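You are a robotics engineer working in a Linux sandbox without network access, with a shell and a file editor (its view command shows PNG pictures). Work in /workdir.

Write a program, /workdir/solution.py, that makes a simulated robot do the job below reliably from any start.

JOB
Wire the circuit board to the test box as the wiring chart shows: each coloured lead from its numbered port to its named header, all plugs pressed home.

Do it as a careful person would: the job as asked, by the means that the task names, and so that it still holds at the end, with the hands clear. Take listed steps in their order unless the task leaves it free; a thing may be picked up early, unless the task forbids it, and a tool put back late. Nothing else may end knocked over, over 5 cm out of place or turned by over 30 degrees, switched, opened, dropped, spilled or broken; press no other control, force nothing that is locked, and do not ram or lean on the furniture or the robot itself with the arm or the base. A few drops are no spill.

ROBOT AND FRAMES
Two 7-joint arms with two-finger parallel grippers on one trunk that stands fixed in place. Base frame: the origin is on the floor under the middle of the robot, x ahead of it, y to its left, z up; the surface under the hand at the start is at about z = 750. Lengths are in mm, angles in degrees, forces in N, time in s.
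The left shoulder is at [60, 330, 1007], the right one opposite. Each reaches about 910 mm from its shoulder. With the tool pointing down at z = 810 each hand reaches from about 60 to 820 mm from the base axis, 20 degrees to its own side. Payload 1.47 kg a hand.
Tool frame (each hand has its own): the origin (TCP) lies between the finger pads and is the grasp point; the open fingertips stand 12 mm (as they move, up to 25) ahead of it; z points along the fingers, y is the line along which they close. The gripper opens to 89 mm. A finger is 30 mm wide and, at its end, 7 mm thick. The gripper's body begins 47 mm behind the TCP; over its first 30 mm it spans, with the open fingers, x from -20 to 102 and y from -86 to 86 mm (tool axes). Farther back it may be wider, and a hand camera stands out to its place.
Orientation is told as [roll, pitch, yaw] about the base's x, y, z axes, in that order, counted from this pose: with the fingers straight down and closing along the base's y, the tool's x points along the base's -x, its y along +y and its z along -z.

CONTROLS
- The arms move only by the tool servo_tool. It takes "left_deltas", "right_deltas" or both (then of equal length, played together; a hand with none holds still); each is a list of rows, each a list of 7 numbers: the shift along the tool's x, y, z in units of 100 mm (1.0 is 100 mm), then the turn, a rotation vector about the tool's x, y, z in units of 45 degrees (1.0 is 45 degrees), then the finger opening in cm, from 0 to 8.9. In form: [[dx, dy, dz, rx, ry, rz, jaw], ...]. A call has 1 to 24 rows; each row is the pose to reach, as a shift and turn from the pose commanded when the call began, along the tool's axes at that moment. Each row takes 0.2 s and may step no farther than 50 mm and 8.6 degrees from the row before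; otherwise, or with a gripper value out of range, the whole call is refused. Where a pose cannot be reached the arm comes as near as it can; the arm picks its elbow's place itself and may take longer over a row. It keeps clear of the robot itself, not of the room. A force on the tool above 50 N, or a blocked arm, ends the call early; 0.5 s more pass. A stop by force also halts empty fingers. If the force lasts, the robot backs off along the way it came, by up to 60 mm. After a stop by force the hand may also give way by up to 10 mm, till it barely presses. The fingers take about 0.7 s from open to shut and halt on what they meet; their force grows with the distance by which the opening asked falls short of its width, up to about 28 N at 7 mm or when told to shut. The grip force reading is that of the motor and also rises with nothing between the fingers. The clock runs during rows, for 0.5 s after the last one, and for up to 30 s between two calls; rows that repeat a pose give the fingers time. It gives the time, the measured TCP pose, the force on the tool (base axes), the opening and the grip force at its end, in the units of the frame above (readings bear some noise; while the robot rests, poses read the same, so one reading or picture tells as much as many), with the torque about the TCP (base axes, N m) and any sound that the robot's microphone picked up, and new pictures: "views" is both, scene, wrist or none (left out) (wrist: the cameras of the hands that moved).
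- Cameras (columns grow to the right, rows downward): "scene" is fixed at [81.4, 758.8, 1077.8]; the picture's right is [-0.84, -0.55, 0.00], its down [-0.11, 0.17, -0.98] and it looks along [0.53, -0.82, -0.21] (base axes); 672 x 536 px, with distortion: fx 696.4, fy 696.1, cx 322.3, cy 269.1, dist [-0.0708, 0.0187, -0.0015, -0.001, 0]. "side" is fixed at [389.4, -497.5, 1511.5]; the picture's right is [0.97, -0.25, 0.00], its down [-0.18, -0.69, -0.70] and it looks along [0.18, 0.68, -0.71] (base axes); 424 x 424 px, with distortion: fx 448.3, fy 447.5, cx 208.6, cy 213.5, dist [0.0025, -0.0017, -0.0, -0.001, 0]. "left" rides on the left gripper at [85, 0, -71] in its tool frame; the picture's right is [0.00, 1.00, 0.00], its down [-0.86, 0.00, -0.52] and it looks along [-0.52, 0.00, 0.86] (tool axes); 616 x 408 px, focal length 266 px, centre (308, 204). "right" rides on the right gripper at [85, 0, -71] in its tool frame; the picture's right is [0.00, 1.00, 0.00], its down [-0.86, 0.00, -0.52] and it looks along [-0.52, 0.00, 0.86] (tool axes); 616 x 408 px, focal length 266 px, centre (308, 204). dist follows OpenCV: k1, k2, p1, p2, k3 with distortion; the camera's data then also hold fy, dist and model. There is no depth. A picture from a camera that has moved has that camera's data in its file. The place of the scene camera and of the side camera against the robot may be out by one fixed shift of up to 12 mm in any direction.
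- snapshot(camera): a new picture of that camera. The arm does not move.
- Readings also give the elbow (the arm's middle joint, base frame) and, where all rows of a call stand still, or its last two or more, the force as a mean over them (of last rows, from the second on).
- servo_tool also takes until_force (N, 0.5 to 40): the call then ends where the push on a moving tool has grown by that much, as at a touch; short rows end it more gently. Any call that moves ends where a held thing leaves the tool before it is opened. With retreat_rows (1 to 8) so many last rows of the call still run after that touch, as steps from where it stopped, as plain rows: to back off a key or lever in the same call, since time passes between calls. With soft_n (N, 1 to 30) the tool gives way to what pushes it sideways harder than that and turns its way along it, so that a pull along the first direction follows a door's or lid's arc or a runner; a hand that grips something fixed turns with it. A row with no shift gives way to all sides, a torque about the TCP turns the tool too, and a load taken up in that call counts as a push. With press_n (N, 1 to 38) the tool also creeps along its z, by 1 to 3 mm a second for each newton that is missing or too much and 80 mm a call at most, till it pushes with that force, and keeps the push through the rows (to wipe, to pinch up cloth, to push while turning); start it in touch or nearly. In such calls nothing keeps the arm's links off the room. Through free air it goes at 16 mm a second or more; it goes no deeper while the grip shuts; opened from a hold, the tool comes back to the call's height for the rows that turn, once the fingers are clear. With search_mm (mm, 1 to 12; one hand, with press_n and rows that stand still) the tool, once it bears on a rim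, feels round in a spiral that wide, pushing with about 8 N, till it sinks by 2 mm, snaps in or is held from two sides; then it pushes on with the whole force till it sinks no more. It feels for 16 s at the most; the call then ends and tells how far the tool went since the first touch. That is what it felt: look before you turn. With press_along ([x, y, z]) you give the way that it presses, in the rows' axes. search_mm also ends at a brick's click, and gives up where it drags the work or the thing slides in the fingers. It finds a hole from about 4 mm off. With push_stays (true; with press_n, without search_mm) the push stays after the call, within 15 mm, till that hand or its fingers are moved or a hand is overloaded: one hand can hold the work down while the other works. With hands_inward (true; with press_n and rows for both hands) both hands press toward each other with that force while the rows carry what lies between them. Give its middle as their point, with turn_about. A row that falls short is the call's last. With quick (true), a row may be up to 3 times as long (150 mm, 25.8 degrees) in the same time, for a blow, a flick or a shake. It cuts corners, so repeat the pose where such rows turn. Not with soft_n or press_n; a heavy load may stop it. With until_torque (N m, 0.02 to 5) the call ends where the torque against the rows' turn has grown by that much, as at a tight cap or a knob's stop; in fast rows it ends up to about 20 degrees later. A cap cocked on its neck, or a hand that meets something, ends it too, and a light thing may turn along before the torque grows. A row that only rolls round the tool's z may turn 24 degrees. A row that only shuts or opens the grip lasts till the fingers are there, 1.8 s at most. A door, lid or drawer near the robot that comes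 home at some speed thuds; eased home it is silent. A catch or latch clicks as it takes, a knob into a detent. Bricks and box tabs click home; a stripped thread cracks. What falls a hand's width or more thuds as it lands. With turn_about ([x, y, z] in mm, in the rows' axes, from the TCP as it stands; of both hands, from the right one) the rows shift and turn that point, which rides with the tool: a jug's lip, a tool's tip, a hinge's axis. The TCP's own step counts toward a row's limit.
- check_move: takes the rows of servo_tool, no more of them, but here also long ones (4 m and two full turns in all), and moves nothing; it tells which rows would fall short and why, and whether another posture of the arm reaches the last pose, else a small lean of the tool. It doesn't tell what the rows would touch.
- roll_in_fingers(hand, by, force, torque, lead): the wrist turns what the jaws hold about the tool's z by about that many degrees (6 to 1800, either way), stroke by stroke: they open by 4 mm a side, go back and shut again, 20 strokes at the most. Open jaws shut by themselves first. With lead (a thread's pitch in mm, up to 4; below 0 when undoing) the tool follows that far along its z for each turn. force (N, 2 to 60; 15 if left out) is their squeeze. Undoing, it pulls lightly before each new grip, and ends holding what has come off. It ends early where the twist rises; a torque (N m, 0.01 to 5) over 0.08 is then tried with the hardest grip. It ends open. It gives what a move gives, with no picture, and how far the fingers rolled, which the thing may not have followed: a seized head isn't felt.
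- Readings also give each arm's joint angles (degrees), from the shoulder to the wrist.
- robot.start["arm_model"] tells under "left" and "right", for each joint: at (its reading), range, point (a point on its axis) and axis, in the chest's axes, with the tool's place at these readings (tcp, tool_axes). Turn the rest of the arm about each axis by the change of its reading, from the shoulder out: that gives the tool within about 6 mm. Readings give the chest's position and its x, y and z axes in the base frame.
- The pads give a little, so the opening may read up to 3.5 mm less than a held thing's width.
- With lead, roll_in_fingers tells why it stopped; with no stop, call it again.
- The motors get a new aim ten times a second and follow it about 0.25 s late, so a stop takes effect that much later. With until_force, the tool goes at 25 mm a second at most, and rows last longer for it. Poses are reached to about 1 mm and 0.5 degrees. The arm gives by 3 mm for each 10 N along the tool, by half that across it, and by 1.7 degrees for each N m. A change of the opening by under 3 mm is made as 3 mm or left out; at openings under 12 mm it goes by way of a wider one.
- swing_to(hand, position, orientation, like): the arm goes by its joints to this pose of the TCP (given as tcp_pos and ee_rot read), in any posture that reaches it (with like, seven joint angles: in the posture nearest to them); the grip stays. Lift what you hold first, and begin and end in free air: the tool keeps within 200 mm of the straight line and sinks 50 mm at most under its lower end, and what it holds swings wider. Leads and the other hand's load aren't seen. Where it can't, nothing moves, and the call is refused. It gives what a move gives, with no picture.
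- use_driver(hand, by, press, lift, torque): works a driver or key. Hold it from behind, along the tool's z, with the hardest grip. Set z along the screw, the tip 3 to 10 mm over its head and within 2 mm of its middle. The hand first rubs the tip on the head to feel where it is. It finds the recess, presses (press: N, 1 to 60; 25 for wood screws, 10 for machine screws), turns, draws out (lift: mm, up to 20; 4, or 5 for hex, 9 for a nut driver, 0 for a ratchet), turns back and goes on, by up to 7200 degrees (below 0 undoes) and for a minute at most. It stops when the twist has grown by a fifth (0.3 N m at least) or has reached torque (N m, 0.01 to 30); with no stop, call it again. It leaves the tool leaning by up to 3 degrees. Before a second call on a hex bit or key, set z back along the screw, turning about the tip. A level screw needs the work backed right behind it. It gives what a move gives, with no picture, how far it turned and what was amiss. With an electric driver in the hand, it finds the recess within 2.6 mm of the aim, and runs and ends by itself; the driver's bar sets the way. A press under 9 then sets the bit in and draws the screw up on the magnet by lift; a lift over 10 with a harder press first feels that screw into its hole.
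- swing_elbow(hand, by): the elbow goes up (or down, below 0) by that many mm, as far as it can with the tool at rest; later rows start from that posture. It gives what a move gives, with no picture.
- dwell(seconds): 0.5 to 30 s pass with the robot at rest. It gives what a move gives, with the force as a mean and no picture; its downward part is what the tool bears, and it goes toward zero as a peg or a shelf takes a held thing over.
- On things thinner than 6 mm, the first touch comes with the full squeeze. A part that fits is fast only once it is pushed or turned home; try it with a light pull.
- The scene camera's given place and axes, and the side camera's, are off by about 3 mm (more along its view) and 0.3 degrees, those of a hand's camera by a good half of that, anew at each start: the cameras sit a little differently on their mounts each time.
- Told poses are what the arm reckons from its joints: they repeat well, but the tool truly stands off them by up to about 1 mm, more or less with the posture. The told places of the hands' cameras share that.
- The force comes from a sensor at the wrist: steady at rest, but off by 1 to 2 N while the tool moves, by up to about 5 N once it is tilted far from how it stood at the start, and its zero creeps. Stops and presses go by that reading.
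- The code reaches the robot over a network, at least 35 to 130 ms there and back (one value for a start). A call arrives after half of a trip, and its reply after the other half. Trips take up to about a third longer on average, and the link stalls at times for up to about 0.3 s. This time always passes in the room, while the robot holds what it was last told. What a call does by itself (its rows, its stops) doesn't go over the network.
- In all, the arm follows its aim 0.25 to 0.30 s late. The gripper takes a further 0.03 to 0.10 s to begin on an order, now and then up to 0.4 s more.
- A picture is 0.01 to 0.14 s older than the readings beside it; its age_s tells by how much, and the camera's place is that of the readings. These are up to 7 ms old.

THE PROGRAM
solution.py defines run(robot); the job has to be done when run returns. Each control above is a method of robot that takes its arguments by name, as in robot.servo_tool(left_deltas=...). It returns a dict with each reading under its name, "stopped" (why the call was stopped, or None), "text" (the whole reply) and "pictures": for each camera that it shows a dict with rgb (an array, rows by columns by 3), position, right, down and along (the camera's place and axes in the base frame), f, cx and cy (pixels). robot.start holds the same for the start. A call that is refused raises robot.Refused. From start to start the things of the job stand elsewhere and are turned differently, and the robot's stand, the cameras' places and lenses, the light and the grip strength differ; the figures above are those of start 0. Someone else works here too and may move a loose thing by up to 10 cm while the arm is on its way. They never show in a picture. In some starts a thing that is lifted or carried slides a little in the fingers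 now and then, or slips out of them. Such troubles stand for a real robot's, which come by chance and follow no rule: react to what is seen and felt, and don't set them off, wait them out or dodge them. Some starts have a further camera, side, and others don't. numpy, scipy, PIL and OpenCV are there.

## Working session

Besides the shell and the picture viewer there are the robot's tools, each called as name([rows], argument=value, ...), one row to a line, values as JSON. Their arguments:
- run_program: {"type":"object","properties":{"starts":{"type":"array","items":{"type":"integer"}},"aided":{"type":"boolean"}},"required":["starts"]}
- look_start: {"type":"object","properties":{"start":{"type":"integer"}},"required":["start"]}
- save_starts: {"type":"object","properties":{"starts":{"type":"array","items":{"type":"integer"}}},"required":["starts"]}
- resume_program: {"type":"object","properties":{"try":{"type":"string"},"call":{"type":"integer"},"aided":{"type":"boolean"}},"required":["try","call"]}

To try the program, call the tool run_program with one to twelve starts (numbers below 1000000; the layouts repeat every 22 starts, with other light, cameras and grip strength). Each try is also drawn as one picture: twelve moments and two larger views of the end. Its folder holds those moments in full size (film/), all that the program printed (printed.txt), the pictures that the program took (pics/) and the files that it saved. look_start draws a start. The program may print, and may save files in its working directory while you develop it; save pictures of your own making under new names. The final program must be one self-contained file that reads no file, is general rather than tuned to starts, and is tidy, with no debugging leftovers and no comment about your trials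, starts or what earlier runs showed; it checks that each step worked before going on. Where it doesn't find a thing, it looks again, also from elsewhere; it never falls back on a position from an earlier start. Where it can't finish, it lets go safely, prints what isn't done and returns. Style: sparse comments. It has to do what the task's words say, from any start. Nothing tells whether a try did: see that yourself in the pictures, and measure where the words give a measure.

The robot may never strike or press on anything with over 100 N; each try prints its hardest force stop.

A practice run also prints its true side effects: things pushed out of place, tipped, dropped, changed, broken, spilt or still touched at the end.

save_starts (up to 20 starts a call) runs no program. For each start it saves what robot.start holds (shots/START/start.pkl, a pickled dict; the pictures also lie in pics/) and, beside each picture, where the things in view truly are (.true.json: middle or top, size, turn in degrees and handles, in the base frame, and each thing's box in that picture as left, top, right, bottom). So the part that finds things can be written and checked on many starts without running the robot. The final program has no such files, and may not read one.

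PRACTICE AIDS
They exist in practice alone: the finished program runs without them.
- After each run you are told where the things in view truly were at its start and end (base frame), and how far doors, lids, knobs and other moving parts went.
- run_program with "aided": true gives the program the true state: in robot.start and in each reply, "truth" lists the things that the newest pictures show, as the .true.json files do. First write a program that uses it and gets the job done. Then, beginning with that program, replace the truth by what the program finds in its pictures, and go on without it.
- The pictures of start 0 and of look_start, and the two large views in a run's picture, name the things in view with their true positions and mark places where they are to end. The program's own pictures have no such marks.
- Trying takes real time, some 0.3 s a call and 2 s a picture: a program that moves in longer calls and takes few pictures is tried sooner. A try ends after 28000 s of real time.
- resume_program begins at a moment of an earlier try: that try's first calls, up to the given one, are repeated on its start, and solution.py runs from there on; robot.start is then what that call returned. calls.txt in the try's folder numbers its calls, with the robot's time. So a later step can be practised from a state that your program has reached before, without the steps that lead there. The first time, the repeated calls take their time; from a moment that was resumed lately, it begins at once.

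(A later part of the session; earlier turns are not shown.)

```bash
cd /workdir; wc -l src/*.py; cat src/a_core.py
```

```text
   176 src/a_core.py
   212 src/b_calib.py
   160 src/c_rig.py
   151 src/d_colour.py
   514 src/e_scene.py
   540 src/f_plan.py
   443 src/g_act.py
  2196 total
"""Wire the board to the test box: find each loose plug, pick it, hand it over if it lies flat, press it home."""
import contextlib
import copy
import functools
import itertools
import math
from dataclasses import dataclass

import cv2
import numpy as np
from scipy import ndimage
from scipy.sparse import csgraph, csr_matrix
from scipy.spatial import cKDTree
from scipy.spatial.transform import Rotation

cv2.setNumThreads(1)

HANDS = ('left', 'right')
OTHER = {'left': 'right', 'right': 'left'}
SIDE = {'left': 1, 'right': -1}
EX, EY, UP = np.eye(3)
DOWN_POSE = np.diag([-1.0, 1.0, -1.0])
CAM_POS = np.array([85.0, 0.0, -71.0])
CAM_AXES = np.array([[0, -0.8562, -0.5167], [1, 0, 0], [0, -0.5167, 0.8562]])
TABLE_Z = 750.0

# The wiring chart: port 1 to 6, in this order.
CHART = (('blue', 'FAN'), ('red', 'POWER'), ('green', 'USB'),
         ('white', 'SERIAL'), ('yellow', 'CPU'), ('orange', 'PANEL'))
COLOURS = tuple(colour for colour, _ in CHART)
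WHITE = COLOURS.index('white')
WIDTH = (16.0, 24.0, 16.0, 16.0, 24.0, 16.0)

# A plug's own axes: x through its thickness, y along its width, z towards the nose; origin mid-body.
THICK, BODY, NOSE, RELIEF, CORD = 12.0, 11.0, 8.0, 7.0, 1.6

# The fixture's own frame: origin on the table under the board's middle, x towards the test box.
HEADERS = {'FAN': (12, 78, 0), 'POWER': (57, -45, 1), 'USB': (-56, -5, 1),
           'SERIAL': (-56, 55, 1), 'CPU': (57, 40, 1), 'PANEL': (-33, -75, 0)}
TABLE_EDGE, CHART_FOOT, CHART_LEAN = -142.0, 226.0, 0.45


@dataclass(eq=False)
class Socket:
    name: str
    colour: int
    mouth: np.ndarray
    wide: np.ndarray
    is_port: bool

    def box(self):
        half = np.where(self.wide[:2] > 0, WIDTH[self.colour] / 2 - 0.7, 5.3)
        return [*(self.mouth[:2] - half), self.mouth[2] - 11, *(self.mouth[:2] + half), self.mouth[2]]


PORTS = [Socket(f'port {c + 1}', c, np.array([164.0, 105 - 42 * c, 56]), EY, True) for c in range(6)]
PINS = [Socket(name, c, np.array([*HEADERS[name][:2], 26.6]), np.eye(3)[HEADERS[name][2]], False)
        for c, (_, name) in enumerate(CHART)]
SOCKETS = PORTS + PINS


def fixture_parts():
    parts = [('plate', [-100, -185, 0, 200, 185, 8]), ('board', [-75, -95, 14, 75, 95, 15.6]),
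             ('box', [111.5, -134, 8, 190.5, 134, 45.5]), ('sink', [-26, -35, 15.6, 20, 11, 33]),
             ('label', [-71, -70, 15.6, -56, -35, 15.7])]
    parts += [('port' if s.is_port else 'header', s.box()) for s in SOCKETS]
    for x, y in itertools.product((-48, -12, 28, 64, 104, 140), (155, -155)):
        half = 13.8 if x < 0 else 9.8
        parts.append(('holder', [x - 7.8, y - half, 8, x + 7.8, y + half, 21]))
    parts += [('can', [-26.3, 25.7, 15.6, -1.7, 32.3, 27]), ('can', [-12.3, -59.3, 15.6, 21.3, -52.7, 27])]
    return [kind for kind, _ in parts], np.array([box for _, box in parts], float).reshape(-1, 2, 3)


PART_KINDS, PART_BOXES = fixture_parts()
CORNERS = np.array(list(itertools.product((0, 1), repeat=3)))


def unit(v):
    v = np.asarray(v, float)
    return v / (np.linalg.norm(v, axis=-1, keepdims=True) + 1e-12)


def norm(v):
    return np.linalg.norm(v, axis=-1)


def spin(rotvec):
    return Rotation.from_rotvec(rotvec).as_matrix()


def turn(axis, degrees):
    return spin(unit(axis) * math.radians(degrees))


def rotvec(R):
    return Rotation.from_matrix(R).as_rotvec()


def between(a, b):
    return np.degrees(np.arccos(np.clip((unit(a) * unit(b)).sum(-1), -1, 1)))


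def swing(a, b):
    """The least rotation that takes direction a to direction b."""
    return spin(unit(np.cross(a, b)) * np.radians(between(a, b))[..., None])


def frame(y, z):
    z = unit(z)
    x = unit(np.cross(y, z))
    return np.stack(np.broadcast_arrays(x, np.cross(z, x), z), -1)


def skew(v):
    return np.cross(np.eye(3), np.asarray(v, float)[..., None, :])


def chain(a, b):
    """Pose b, given in the frame of pose a, in the frame that a is given in."""
    return a[0] + (a[1] @ b[0][..., None])[..., 0], a[1] @ b[1]


def inverse(pose):
    back = np.swapaxes(pose[1], -1, -2)
    return -(back @ pose[0][..., None])[..., 0], back


def carried(points, pose):
    return points @ np.swapaxes(pose[1], -1, -2) + pose[0][..., None, :]


def shifted(pose, offset):
    return pose[0] + pose[1] @ np.asarray(offset, float), pose[1]


def ramp(value):
    return np.clip(value, 0, 1)


def corners(box):
    return np.take_along_axis(np.asarray(box, float), CORNERS, 0)


def tool_pose(yaw, pitch=0.0):
    return turn(UP, yaw) @ turn(EY, pitch) @ DOWN_POSE


def fingertip(opening):
    return math.sqrt(55 ** 2 - (opening / 2 - 8.935) ** 2) - 30.04


def gripper_boxes(opening):
    """Pads, backings, knuckles and links of both fingers, then body, cable box, camera, bracket and wrist."""
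    tip, w = fingertip(opening), opening / 2
    finger = [(15, w, w + 7, tip - 38, tip), (8, w + 7, w + 13, tip - 45, tip - 10),
              (12, w + 1, w + 22, tip - 58, tip - 38), (12, 12, max(58, w + 42), -62, tip - 58)]
    boxes = [[-x, min(s * y0, s * y1), z0, x, max(s * y0, s * y1), z1]
             for x, y0, y1, z0, z1 in finger for s in (1, -1)]
    boxes += [[-30, -50, -150, 30, 50, -47], [-55, -17, -125, -30, 17, -80], [70, -16, -100, 106, 16, -60],
              [30, -8, -125, 75, 8, -85], [-45, -45, -260, 45, 45, -150]]
    return np.array(boxes, float).reshape(-1, 2, 3)


def box_distance(points, boxes):
    """Signed distance from each point to each box (last axis)."""
    gap = np.abs(points[..., None, :] - boxes.mean(1)) - (boxes[:, 1] - boxes[:, 0]) / 2
    return norm(np.maximum(gap, 0)) + np.minimum(gap.max(-1), 0)


def sample(image, uv):
    shape = uv.shape[:-1]
    flat = uv.reshape(-1, 2).astype(np.float32)
    count = len(flat)
    flat = np.concatenate([flat, np.zeros((1024 - count % 1024, 2), np.float32)]).reshape(-1, 1024, 2)
    out = cv2.remap(image, flat, None, cv2.INTER_LINEAR, borderMode=cv2.BORDER_REPLICATE)
    return out.reshape(-1, *image.shape[2:])[:count].reshape(*shape, *image.shape[2:])
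```

```bash
cd /workdir; cat src/c_rig.py
```

```text
class Arm:
    """Batched kinematics of one arm in the base frame."""

    def __init__(self, model, chest):
        self.at = np.radians(model['at'])
        self.low, self.high = np.radians(model['range']).T
        self.points = np.array(model['point']) + chest
        self.joints = unit(model['axis'])
        self.tcp = np.array(model['tcp']) + chest
        self.tool = spin(rotvec(np.array(model['tool_axes']).T))
        self.cross = skew(self.joints)

    def forward(self, q):
        R, shift = np.tile(np.eye(3), (len(q), 1, 1)), np.zeros((len(q), 3))
        points, axes = np.empty((2, len(q), 7, 3))
        for j, K in enumerate(self.cross):
            points[:, j], axes[:, j] = R @ self.points[j] + shift, R @ self.joints[j]
            d = (q[:, j] - self.at[j])[:, None, None]
            R = R @ (np.eye(3) + np.sin(d) * K + (1 - np.cos(d)) * (K @ K))
            shift = points[:, j] - R @ self.points[j]
        return R @ self.tcp + shift, R @ self.tool, points, axes

    def solve(self, q, p, R, rounds=14):
        """Joint angles near q for these poses, the last joint left unbounded, and how far they miss (mm)."""
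        p, R = np.reshape(p, (-1, 3)), np.reshape(R, (-1, 3, 3))
        q = np.broadcast_to(q, (len(p), 7)).copy()
        for _ in range(rounds):
            tcp, tool, points, axes = self.forward(q)
            error = np.concatenate([(p - tcp) / 300, rotvec(R @ tool.transpose(0, 2, 1))], 1)
            J = np.concatenate([np.cross(axes, tcp[:, None] - points) / 300, axes], 2)
            step = (J @ np.linalg.solve(J.transpose(0, 2, 1) @ J + 2e-3 * np.eye(6), error[..., None]))[..., 0]
            q += step / np.maximum(1, np.abs(step).max(1, keepdims=True) / 0.5)
            q[:, :6] = np.clip(q[:, :6], self.low[:6], self.high[:6])
        return q, norm(error) * 300


def wrap(angle):
    return (angle + np.pi) % (2 * np.pi) - np.pi


class Rig:
    """The robot, spoken to in the fixture's frame."""

    def __init__(self, robot):
        self.robot = robot
        self.reading = robot.start
        chest = np.array(robot.start['chest position'])
        self.arms = {hand: Arm(robot.start['arm_model'][hand], chest) for hand in HANDS}
        self.jaw = {hand: self.opening(hand) for hand in HANDS}
        self.calibration = Calibration()

    def pose(self, hand):
        return self.calibration.to_fixture(*told_pose(self.reading, hand))

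    def opening(self, hand):
        return self.reading[hand + '_gripper_width']

    def force(self, hand):
        return np.array(self.reading[hand + '_ft_force']) @ self.calibration.axes()

    def angles(self, hand):
        return np.radians(self.reading[hand + '_joint angles'])

    def heard(self, *sounds):
        lines = [line for line in self.reading['text'].splitlines() if line.startswith('heard')]
        return any(sound in line for line in lines for sound in sounds)

    def natural(self, hand, p, R):
        """Joint angles for base-frame poses, in the posture that the arm starts in, and how far they miss."""
        arm, R = self.arms[hand], np.reshape(R, (-1, 3, 3))
        seed = np.tile(arm.at, (len(R), 1))
        twist = (swing(R[:, :, 2], arm.tool[:, 2]) @ R)[:, :, 0] @ arm.tool
        seed[:, 6] += np.arctan2(twist[:, 1], twist[:, 0]) * np.sign(arm.joints[6] @ arm.tool[:, 2])
        q, miss = arm.solve(seed, p, R)
        q[:, 6] = wrap(q[:, 6])
        return q, miss

    def reach_cost(self, hand, p, R):
        """Zero for comfortable poses, infinite for those out of reach."""
        arm = self.arms[hand]
        q, miss = self.natural(hand, *self.calibration.to_base(p, R))
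        room = np.degrees(np.minimum(q - arm.low, arm.high - q))
        stretch = norm(arm.forward(q)[2][:, 5] - arm.points[0])
        cost = np.maximum(0, 1 - room.min(1) / 35) * 4 + np.maximum(0, stretch - 600) / 10
        cost += ramp((25 - np.degrees(q[:, 5])) / 25) * 3
        return np.where((miss < 1) & (room.min(1) > 12) & (stretch < 640) & (q[:, 5] > 0), cost, np.inf)

    def is_twisted(self, hand):
        q = np.degrees(self.angles(hand))
        return q[5] < 0 or abs(q[4]) > 140 or abs(q[2]) > 140

    def untwist(self, hand, pose):
        """Go to this pose by the joints, into the arm's plain posture."""
        p, R = self.calibration.to_base(*pose)
        angles = Rotation.from_matrix(R @ DOWN_POSE).as_euler('xyz', degrees=True)
        self.reading = self.robot.swing_to(hand=hand, position=p.tolist(), orientation=angles.tolist(),
                                           like=np.degrees(self.natural(hand, p, R)[0][0]).tolist())

    def route(self, hand, stops, step=45.0, degrees=8.0):
        """Rows through the stops, rolling the way that the last joint allows."""
        p0, R0 = self.pose(hand)
        arm, q, path = self.arms[hand], self.angles(hand), []
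        for p1, R1 in stops:
            lean = rotvec(swing(R0[:, 2], R1[:, 2]))
            short = rotvec((spin(lean) @ R0).T @ R1)[2]
            for roll in (short, short - math.copysign(2 * np.pi, short)):
                count = math.ceil(max(norm(p1 - p0) / step, np.degrees(np.hypot(norm(lean), roll)) / degrees, 1))
                leg = [(p0 + (p1 - p0) * t, spin(lean * t) @ R0 @ spin(UP * roll * t))
                       for t in np.linspace(0, 1, count + 1)[1:]]
                end = q
                for pose in leg[::-4][::-1]:
                    end = arm.solve(end, *self.calibration.to_base(*pose), rounds=4)[0][0]
                if abs(end[6]) < np.pi + 0.1:
                    break
            path += leg
            p0, R0, q = p1, R1, end
        return path

    def rows(self, hand, path):
        p0, R0 = self.pose(hand)
        return [[*map(float, np.r_[(p - p0) @ R0 / 100, np.degrees(rotvec(R0.T @ R)) / 45]),
                 float(min(self.jaw[hand], 89) / 10)] for p, R in path]

    def play(self, paths, hold=0, look=False, **options):
        """Run the hands' paths together; gives why the arms stopped early, or None."""
        count = max(map(len, paths.values())) + hold
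        paths = {hand: path + path[-1:] * (count - len(path)) for hand, path in paths.items()}
        for first in range(0, count, 24):
            deltas = {hand + '_deltas': self.rows(hand, path[first:first + 24]) for hand, path in paths.items()}
            if look and first + 24 >= count:
                options['views'] = 'wrist'
            self.reading = self.robot.servo_tool(**deltas, **options)
            if self.reading['stopped']:
                return self.reading['stopped']
            if first + 24 < count and any(norm(self.pose(hand)[0] - path[first + 23][0]) > 4
                                          for hand, path in paths.items()):
                return 'fell short'
        return None

    def move(self, hand, *stops, jaw=None, step=45.0, degrees=8.0, **options):
        if jaw is not None:
            self.jaw[hand] = jaw
        return self.play({hand: self.route(hand, stops or [self.pose(hand)], step, degrees)}, **options)

    def bear(self, hand, R, force):
        """Shift the yielding arm's aim so that the force on the tool comes near the given one."""
        p = self.pose(hand)[0]
        stiff = unit(self.calibration.to_fixture(self.arms[hand].points[0])[0] - p)
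        excess = self.force(hand) - force
        step = 0.68 * excess - 0.42 * stiff * (stiff @ excess)
        return self.move(hand, (p + step / max(1, norm(step) / 14), R), step=5, hold=1)

    def view(self, hand):
        if hand not in self.reading['pictures']:
            return View(self.robot.snapshot(camera=hand)['pictures'][hand], hand, self.reading)
        return View(self.reading['pictures'][hand], hand, self.reading)


def camera_at(position, R):
    return np.array(position, float) - R @ CAM_POS, R
```

```bash
cd /workdir; cat src/g_act.py
```

```text
# Camera places for a survey of the left half (x, y, z, pitch, roll); the right half mirrors them.
SURVEYS = (((210, 140, 300, 3, 8), (70, 125, 300, 18, 10), (-20, 250, 300, 25, 22), (-170, 130, 270, 42, 10)),
           ((225, 105, 290, -3, 2), (150, 240, 290, 12, 24), (20, 130, 290, 25, 6), (-140, 200, 280, 36, 18)))
# Where the nose feels for the mouth, round the place that the cameras give (tool x and y).
PROBES = ((0, 0), (1.7, 0), (-1.7, 0), (0, 1.5), (0, -1.5), (3.4, 0), (-3.4, 0),
          (1.7, 1.5), (-1.7, -1.5), (1.7, -1.5), (-1.7, 1.5))
IDLE_JAW = 32
MAX_STEPS = 60


class Setback(Exception):
    pass


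@dataclass
class Load:
    hand: str
    plug: Plug
    grip: Grips
    hang: np.ndarray


class Job:
    def __init__(self, robot):
        self.robot, self.rig = robot, Rig(robot)
        self.pressed, self.seated, self.setbacks = set(), [], Setbacks()
        self.scene = self.planner = self.load = None

    def look(self, hand):
        view = self.rig.view(hand)
        view.share = self.rig.calibration.register(view)
        return view

    def as_told(self, view, pose):
        """The pose to ask for so that the hand that took this view truly gets to the given one."""
        return chain(self.rig.pose(view.hand), chain(inverse(view.tool), pose))

    def rest(self, hand):
        return self.rig.calibration.to_fixture(np.array([330, SIDE[hand] * 440, 1080.0]), tool_pose(180))

    def go(self, goals, **options):
        """Move empty hands through their stops."""
        stopped = self.rig.play({hand: self.rig.route(hand, stops) for hand, stops in goals.items()}, **options)
        log('go', stopped, *[f'{h[0]} {self.rig.pose(h)[0] - s[-1][0]} {np.degrees(self.rig.angles(h)).round()}' for h, s in goals.items()])  # dev
        return not stopped and all(self.is_at(hand, stops[-1]) for hand, stops in goals.items())

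    def is_at(self, hand, pose, within=4):
        p, R = self.rig.pose(hand)
        return norm(p - pose[0]) < within and np.degrees(norm(rotvec(R.T @ pose[1]))) < within

    def way(self, hand, goal):
        """Stops that take an empty hand over the cords to its goal."""
        here = self.rig.pose(hand)
        height = max(self.scene.top(here[0], goal[0]) + 45 if self.scene else 0, 170)
        raised = [(p + unit(UP - R[:, 2]) * (height - p[2]), R) for p, R in (here, goal) if p[2] < height - 15]
        return raised + [goal]

    def park(self, *hands):
        self.go({hand: self.way(hand, self.rest(hand)) for hand in hands})
        for hand in hands:
            if self.rig.is_twisted(hand) or not self.is_at(hand, self.rest(hand), 10):
                log('untwist', hand, np.degrees(self.rig.angles(hand)))  # dev
                with contextlib.suppress(self.robot.Refused):
                    self.rig.untwist(hand, self.rest(hand))

    def find_fixture(self):
        rig = self.rig
        rig.calibration = Calibration()
        views = [rig.view(hand) for hand in HANDS]
        rig.jaw = dict.fromkeys(HANDS, IDLE_JAW)
        middle = np.clip(np.mean([rig.pose(hand)[0][1] for hand in HANDS]), -250, 250)
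        for x, y, spread in ((420, middle, 190), (480, 0, 300), (380, 250, 200), (380, -250, 200)):
            self.go({hand: [(np.array([x, y + SIDE[hand] * spread, 1060]), tool_pose(180, 38))] for hand in HANDS},
                    hold=1, look=True)
            views = [rig.view(hand) for hand in HANDS] + views[:2]
            calibration = calibrate(views)
            if calibration:
                rig.calibration = calibration
                return True
        return False

    def survey(self, stations):
        """Look at the whole bench afresh; tells whether the fixture was where it is believed to be."""
        rig, views, spare = self.rig, [], []
        rig.jaw = dict.fromkeys(HANDS, IDLE_JAW)
        for hand in filter(rig.is_twisted, HANDS):
            self.park(hand)
        for x, y, z, pitch, roll in stations:
            goals = {}
            for hand in HANDS:
                pose = camera_at((x, SIDE[hand] * y, z), turn(EX, -SIDE[hand] * roll) @ tool_pose(180, pitch))
                if np.isfinite(rig.reach_cost(hand, *pose)[0]):
                    goals[hand] = pose
                elif np.isfinite(rig.reach_cost(OTHER[hand], *pose)[0]):
                    spare.append((OTHER[hand], pose))
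            if goals:
                self.go({hand: self.way(hand, goals.get(hand, self.rest(hand))) for hand in HANDS}, hold=1, look=True)
                views += [self.look(hand) for hand in goals]
        for hand, pose in spare[::-1]:
            self.go({hand: [pose], OTHER[hand]: [self.rest(OTHER[hand])]}, hold=1, look=True)
            views.append(self.look(hand))
        log('shares', np.array([v.share for v in views]))  # dev
        if sum(view.share > 0.3 for view in views) < 3:
            return False
        self.scene = self.planner = None
        self.scene = Scene(views, self.seated, self.pressed)
        self.seated = [plug.socket for plug in self.scene.plugs if plug.socket]
        self.planner = Planner(rig, self.scene, self.setbacks)
        log('survey', [len(self.scene.lead(c)) for c in range(6)], len(self.seated), [s.name for s in self.pressed if s not in self.seated])  # dev
        keep('scene', dict(views=views, state=rig.calibration.state, plugs=self.scene.plugs, cords=self.scene.cords))  # dev
        return True

    def carry(self, *stops, force=7.0):
        rig, hand = self.rig, self.load.hand
        stopped = rig.move(hand, *stops, until_force=force)
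        log('carry', stopped, rig.pose(hand)[0] - stops[-1][0], rig.force(hand), rig.opening(hand), np.degrees(rig.angles(hand)).round())  # dev
        if stopped or not self.is_at(hand, stops[-1], 8):
            raise Setback('the lead could not be carried')

    def transport(self, goal):
        """Carry the load over the other cords, as high as its own allows."""
        here, plug = self.rig.pose(self.load.hand), self.load.plug
        anchor, height = self.planner.anchor(plug), self.scene.top(here[0], goal[0], plug.colour) + 65
        stops = []
        for p, R in (here, goal) if norm(here[0] - goal[0]) > 30 else ():
            if p[2] < height - 15:
                raised = p + unit(UP - 0.5 * R[:, 2]) * (height - p[2])
                while norm(raised - anchor) > CORD_REACH and norm(raised - p) > 30:
                    raised += (p - raised) * 0.1
                stops.append((raised, R))
        self.carry(*stops, goal)

    def approach(self, step, opening):
        hand = step.hand
        self.rig.jaw[hand] = opening
        if not self.go({hand: self.way(hand, shifted(step.pose, -UP * 70)), OTHER[hand]: [self.rest(OTHER[hand])]},
                       hold=2, look=True):
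            raise Setback('the hand did not get there')
        return self.look(hand)

    def descend(self, hand, goal, force):
        """Bring the open fingers in; gives how far short they stay (tool axes)."""
        self.rig.move(hand, shifted(goal, -UP * 40))
        stopped = self.rig.move(hand, goal, until_force=force)
        short = (goal[0] - self.rig.pose(hand)[0]) @ goal[1]
        log('  down', stopped, short, self.rig.force(hand))  # dev
        return short

    def lift(self, height):
        p, R = self.rig.pose(self.load.hand)
        self.carry((p + unit(UP - R[:, 2]) * height, R))

    def pick(self, pick):
        """Look again from close by and take the plug."""
        rig, hand, plug = self.rig, pick.hand, pick.plug
        view = self.approach(pick, pick.opening)
        near = Patches([view], plug.colour, plug.pos)
        fit = near.rate(plug.pos[None], plug.axes[None])[1][0] if near.count else 0
        pos, axes, _ = Patches(self.scene.views + [view] * 2, plug.colour, plug.pos).polish(
            plug.pos[None], plug.axes[None], (1.6, 1.2, 1.2, 0.8))
        log('  near', view.share, 'fit', fit, plug.fit, (pos[0] - plug.pos) @ plug.axes, np.degrees(rotvec(plug.axes.T @ axes[0])))  # dev
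        keep('near', dict(views=[view], plug=plug))  # dev
        if fit < (-0.3 if plug.colour == WHITE else 0.2):
            raise Setback('the plug has moved')
        short = self.descend(hand, self.as_told(view, chain((pos[0], axes[0]), pick.grip.single())), 6.0)
        grip = Grips(plug.colour, *shifted(pick.grip.single(), -short))
        if grip.area[0] < 30:
            raise Setback('something lies under the fingers')
        rig.move(hand, jaw=0, hold=2)
        log('  shut', rig.opening(hand), grip.width, grip.area, rig.force(hand), rig.reading['stopped'])  # dev
        if not -3.5 < rig.opening(hand) - grip.width[0] < 4.5:
            raise Setback('the fingers missed the plug')
        self.load = Load(hand, plug, grip, self.planner.hang(plug, pick.pose[1]))
        self.lift(35)

    def tug(self, tug):
        """Take a lead by its cord and lay its end out in the open."""
        rig, hand = self.rig, tug.hand
        view = self.approach(tug, Planner.CORD_OPENING)
        self.descend(hand, self.as_told(view, shifted(tug.pose, UP * 3)), 3.0)
        rig.move(hand, jaw=0, hold=2, look=True)
        log('  cord', rig.opening(hand), rig.force(hand))  # dev
        if rig.opening(hand) < 0.3:
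            raise Setback('the fingers missed the cord')
        self.load = Load(hand, tug.plug, tug.grip, -EX)
        self.lift(60)
        self.lay_down()

    def lay_down(self):
        """Put the load on free ground, or as near to it as its cord allows."""
        hand, grip = self.load.hand, self.load.grip
        pose = self.planner.laying(hand, self.load.plug, grip)
        log('lay down', pose and pose[0])  # dev
        with contextlib.suppress(Setback):
            if pose:
                self.transport((pose[0] + UP * 25, pose[1]))
                self.carry(pose, force=4.0)
        p, R = self.rig.pose(hand)
        if p[2] > 90:
            self.rig.move(hand, (np.array([max(p[0], -60), p[1], 80]), R), until_force=4.0)
        self.let_go(hand, self.rig.opening(hand) + 14)

    def measure(self, views):
        """Find the load in these views, the first being the holder's, and renew its grip."""
        tool, grip = views[0].tool, self.load.grip
        expected = chain(tool, inverse(grip.single()))
        slack = self.rig.opening(views[0].hand) - grip.width[0]
        if slack < -4:
            raise Setback('the plug has slipped out')
        plug = fit_held(views, grip.colour, expected, tool, abs(slack) < 0.7)
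        log('  held', np.array([v.share for v in views]), slack, 'fit', plug.fit, plug.gain, (plug.pos - expected[0]) @ tool[1], np.degrees(rotvec(plug.axes @ expected[1].T)) @ tool[1])  # dev
        keep('held', dict(views=views, plug=plug, expected=expected, snug=abs(slack) < 0.7))  # dev
        self.load.grip = Grips(grip.colour, *chain(inverse(plug.pose), tool))
        return plug

    def hand_over(self, to_seat):
        """Let the other hand take the plug; where it can't, the load stays as it is, measured anew."""
        rig, load = self.rig, self.load
        hand, taker = load.hand, OTHER[load.hand]
        plan = self.planner.handover(hand, load.plug, load.grip, to_seat)
        if not plan:
            raise Setback('the other hand cannot take the plug')
        log('handover', plan.cost, plan.plug[0], plan.plug[1][:, 2], 'entry', plan.entry, 'area', plan.grip.area, plan.grip.angle(), plan.grip.width)  # dev
        self.transport(chain(plan.plug, load.grip.single()))
        rig.jaw[taker] = Planner.TAKE_OPENING
        goal = chain(plan.plug, plan.grip.single())
        if not self.go({taker: [shifted(goal, plan.entry - UP * back) for back in (110, 35)], hand: [rig.pose(hand)]},
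                       hold=1, look=True):
            raise Setback('the hands did not meet')
        views = [self.look(hand), self.look(taker)]
        seen = self.measure(views)
        takes = [(grip.area[0] - between(seen.axes @ grip.axes[0, :, 2], goal[1][:, 2]) * 3 - cost * 60, grip)
                 for grip, entry, cost in self.planner.takes(load.grip, to_seat) if (entry == plan.entry).all()
                 and between(grip.axes[0, :, 0], plan.grip.axes[0, :, 0]) < 15]
        if takes:
            grip = max(takes, key=lambda take: take[0])[1]
            if self.take(taker, self.as_told(views[1], chain(seen.pose, grip.single())), plan.entry, grip):
                self.let_go(hand, load.grip.width[0] + 16)
                self.load = Load(taker, load.plug, grip, -EX * np.sign(plan.entry[0]))
                self.park(hand)
                return
        self.let_go(taker, Planner.TAKE_OPENING)
        self.park(taker)

    def take(self, hand, goal, entry, grip):
        rig = self.rig
        rig.move(hand, shifted(goal, entry))
        stopped = rig.move(hand, goal, until_force=5.0, hold=1)
        log('  in', stopped, (goal[0] - rig.pose(hand)[0]) @ goal[1], grip.area)  # dev
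        if not self.is_at(hand, goal, 3):
            return False
        if not self.is_at(hand, goal, 0.8):
            rig.move(hand, goal, until_force=3.0, hold=1)
        rig.move(hand, jaw=0, hold=3)
        log('  took', rig.opening(hand), grip.width, rig.force(hand), rig.reading['stopped'])  # dev
        return -2.5 < rig.opening(hand) - grip.width[0] < 4.5

    def watch_pose(self, hand, place):
        """Where this hand's camera sees a place from the side, clear of the other hand."""
        other = self.rig.pose(OTHER[hand])
        side = self.rig.calibration.axes()[1] * SIDE[hand]
        poses, cost = [], []
        for swing_by, tilt, distance, twist in itertools.product((-20, 0, 20, 40), (45, 60), (170, 230, 320), (90, 0, -90)):
            z = turn(UP, SIDE[hand] * swing_by) @ turn(np.cross(UP, side), tilt) @ -UP
            poses.append((place - z * distance, frame(np.cross(z, UP), z) @ turn(UP, twist)))
            cost.append(distance / 100 + (twist == 0) * 0.5 + abs(z @ other[1][:, 0]) - tilt / 60)
        p, R = (np.array(a) for a in zip(*poses))
        cloud = carried(hand_cloud(IDLE_JAW)[::3], (p, R))
        gap = box_distance(carried(cloud.reshape(-1, 3), inverse(other)), gripper_boxes(30)[8:]).reshape(len(p), -1).min(1)
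        cost = np.where((gap < 50) | (GROUND.room(cloud, (4,))[:, 0] < 50), np.inf, cost) + self.rig.reach_cost(hand, p, R)
        cords = self.scene.cords_near(place, 400)[0]
        cost += np.sqrt(cords_within(cords, (p + R[:, :, 2] * 40, R), IDLE_JAW)) * 0.5
        cost += norm(rotvec(R @ self.rig.pose(hand)[1].T)) * 0.3
        return poses[cost.argmin()] if np.isfinite(cost.min()) else None

    def insert(self, target):
        """Bring the load over its socket, measure it there and press it home."""
        rig, load = self.rig, self.load
        hand, watcher = load.hand, OTHER[load.hand]
        log('seat', hand, target.socket.name, 'tool', chain(target.pose, load.grip.single())[1][:, ::2].T.round(2).tolist())  # dev
        for attempt in range(3):
            self.transport(chain((target.pos + UP * (NOSE + 20), target.axes), load.grip.single()))
            pose = self.watch_pose(watcher, target.socket.mouth + UP * 20)
            rig.jaw[watcher] = IDLE_JAW
            if pose:
                stops = [pose] if norm(rig.pose(watcher)[0] - pose[0]) < 30 else self.way(watcher, pose)
                self.go({watcher: stops, hand: [rig.pose(hand)]}, hold=1, look=True)
            views = [self.look(hand)] + ([self.look(watcher)] if pose else [])
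            self.measure(views)
            cost = self.planner.seat_cost(hand, load.plug, load.grip, target, load.hang)[0]
            log('  area', load.grip.area, 'angle', load.grip.angle(), 'cost', cost)  # dev
            if load.grip.area[0] < 50 or load.grip.angle()[0] > 68:
                break
            goal = self.as_told(views[0], chain(target.pose, load.grip.single()))
            if attempt:
                self.sweep(goal, target)
            if self.press(goal, PROBES[:7] if attempt == 0 else PROBES):
                self.pressed.add(target.socket)
                self.seated.append(target.socket)
                self.let_go(hand, load.grip.width[0] + 7)
                return
        self.park(watcher)

    def sweep(self, goal, target):
        """Wipe the nose across the socket's mouth where a cord lies over it."""
        cords = self.scene.cords_near(target.socket.mouth, 30)[0] - target.socket.mouth
        cords = cords[(norm(cords[:, :2]) < 18) & (cords[:, 2] > -2)]
        if len(cords) < 3 and not self.blocked:
            return
        across = target.axes[:, 0]
        if len(cords) >= 3:
            across = np.r_[np.linalg.eigh(np.cov(cords[:, :2].T))[1][:, 0], 0]
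            across *= np.sign(cords.mean(0) @ across) or 1
        p, R = goal
        log('  sweep', across)  # dev
        for side, height in ((-16, 12), (-16, 1.8), (16, 1.8), (0, 1.8)):
            self.rig.move(self.load.hand, (p + across * side + UP * (NOSE + height), R), until_force=4.0)

    def press(self, goal, probes):
        """Feel the nose into the mouth and push until the plug snaps home."""
        rig, hand, (p, R) = self.rig, self.load.hand, goal
        sideways = frame(R[:, 1], UP)[:, :2]
        self.blocked = False

        def height():
            return rig.pose(hand)[0][2] - p[2]

        for offset in probes:
            spot = p + sideways @ offset
            rig.move(hand, (spot + UP * (NOSE + 3), R), step=15, hold=2)
            free = rig.force(hand)
            rig.move(hand, (spot + UP * 3, R), step=1.5, until_force=3.0)
            touch, home = height(), False
            trail = [f'{touch:.1f}']  # dev
            for push in (7, 11, 16, 21, 26, 31, 35):
                if push > 11 and height() > max(5.8, touch - 3):
                    break
                rig.bear(hand, R, free + UP * push)
                trail.append(f'{height():.1f}@{(rig.force(hand) - free)[2]:.0f}/{norm((rig.force(hand) - free)[:2]):.0f}' + 'SNAP' * rig.heard('snap'))  # dev
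                if rig.heard('snap', 'click'):
                    rig.bear(hand, R, free + UP * max(push, 18))
                    home = True
                    break
            log('  probe', offset, (rig.pose(hand)[0] - p)[:2] @ sideways[:2], *trail, f'{height():.1f}', free, rig.opening(hand))  # dev
            entered, self.blocked = push > 16, height() > NOSE + 1.8
            for _ in range(4):
                if (rig.force(hand) - free)[2] > 3:
                    rig.bear(hand, R, free + UP)
            if home:
                return True
            rig.move(hand, (rig.pose(hand)[0] + UP * max(NOSE + 3 - height(), 1), R))
            if entered or self.blocked:
                break
        return False

    def let_go(self, hand, opening):
        """Open the fingers and draw them out, wriggling free of cords that hold them."""
        rig = self.rig
        rig.move(hand, jaw=opening, hold=2)
        if self.load and self.load.hand == hand:
            self.load = None
        goal = shifted(rig.pose(hand), -UP * 70)
        for aside in (0, 25, -25, 50, -50):
            if aside:
                rig.move(hand, shifted(rig.pose(hand), UP * 8), until_force=3.0)
            stopped = rig.move(hand, shifted(goal, EX * aside), until_force=5.0)
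            log('  let go', stopped, rig.force(hand))  # dev
            if not stopped:
                return

    def deliver(self, way):
        """Hand the load over as often as its grip calls for, and seat it."""
        for _ in range(5):
            load = self.load
            costs = self.planner.ways(load.hand, load.plug, load.grip, load.hang)
            way = min(costs, key=lambda name: costs[name][0] - 2 * (name == way) + 6 * (name == 'shift' != way))
            log('way', way, {k: round(float(v[0]), 1) for k, v in costs.items()})  # dev
            if way == 'shift':
                break
            if way == 'direct':
                grip = load.grip
                self.insert(self.planner.seats(load.hand, load.plug, load.grip, load.hang)[0].plug)
                if not self.load:
                    return
                if norm(load.grip.pos - grip.pos)[0] < 4:
                    break
            else:
                self.hand_over(way == 'pass')
            way = None
        raise Setback('the plug was not seated')

    def recover(self):
        """Leave both hands empty and clear."""
        rig = self.rig
        holder = self.load and self.load.hand
        for hand in HANDS:
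            if hand != holder and not self.is_at(hand, self.rest(hand), 20):
                self.let_go(hand, max(rig.opening(hand) + 10, 20))
                if holder:
                    self.park(hand)
        if holder and rig.opening(holder) > 0.3:
            self.lay_down()
        elif holder:
            self.let_go(holder, IDLE_JAW)

    def perform(self, step):
        try:
            if isinstance(step, Tug):
                self.tug(step)
            else:
                self.pick(step)
                self.deliver(step.way)
                return
        except (Setback, self.robot.Refused) as reason:
            log('SETBACK', reason)  # dev
            self.recover()
        self.setbacks.picks.append(step)

    def work(self):
        lost, idle = True, 0
        for count in range(MAX_STEPS):
            if lost and not self.find_fixture():
                return
            lost = not self.survey(SURVEYS[count % 2])
            if lost:
                continue
            if len(self.seated) == len(SOCKETS):
                return
            step = self.planner.best()
            log('STEP', count, describe(step), np.sort([o.cost for o in self.planner.options])[:8])  # dev
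            idle = 0 if step else idle + 1
            if idle > 3:
                return
            if step:
                self.perform(step)


def run(robot):
    job = Job(robot)
    job.work()
    job.park(*HANDS)
    missing = [f'{COLOURS[socket.colour]} plug in {socket.name}' for socket in SOCKETS if socket not in job.seated]
    print('Not done: ' + ', '.join(missing) if missing else 'All six leads are wired and pressed home.')
```

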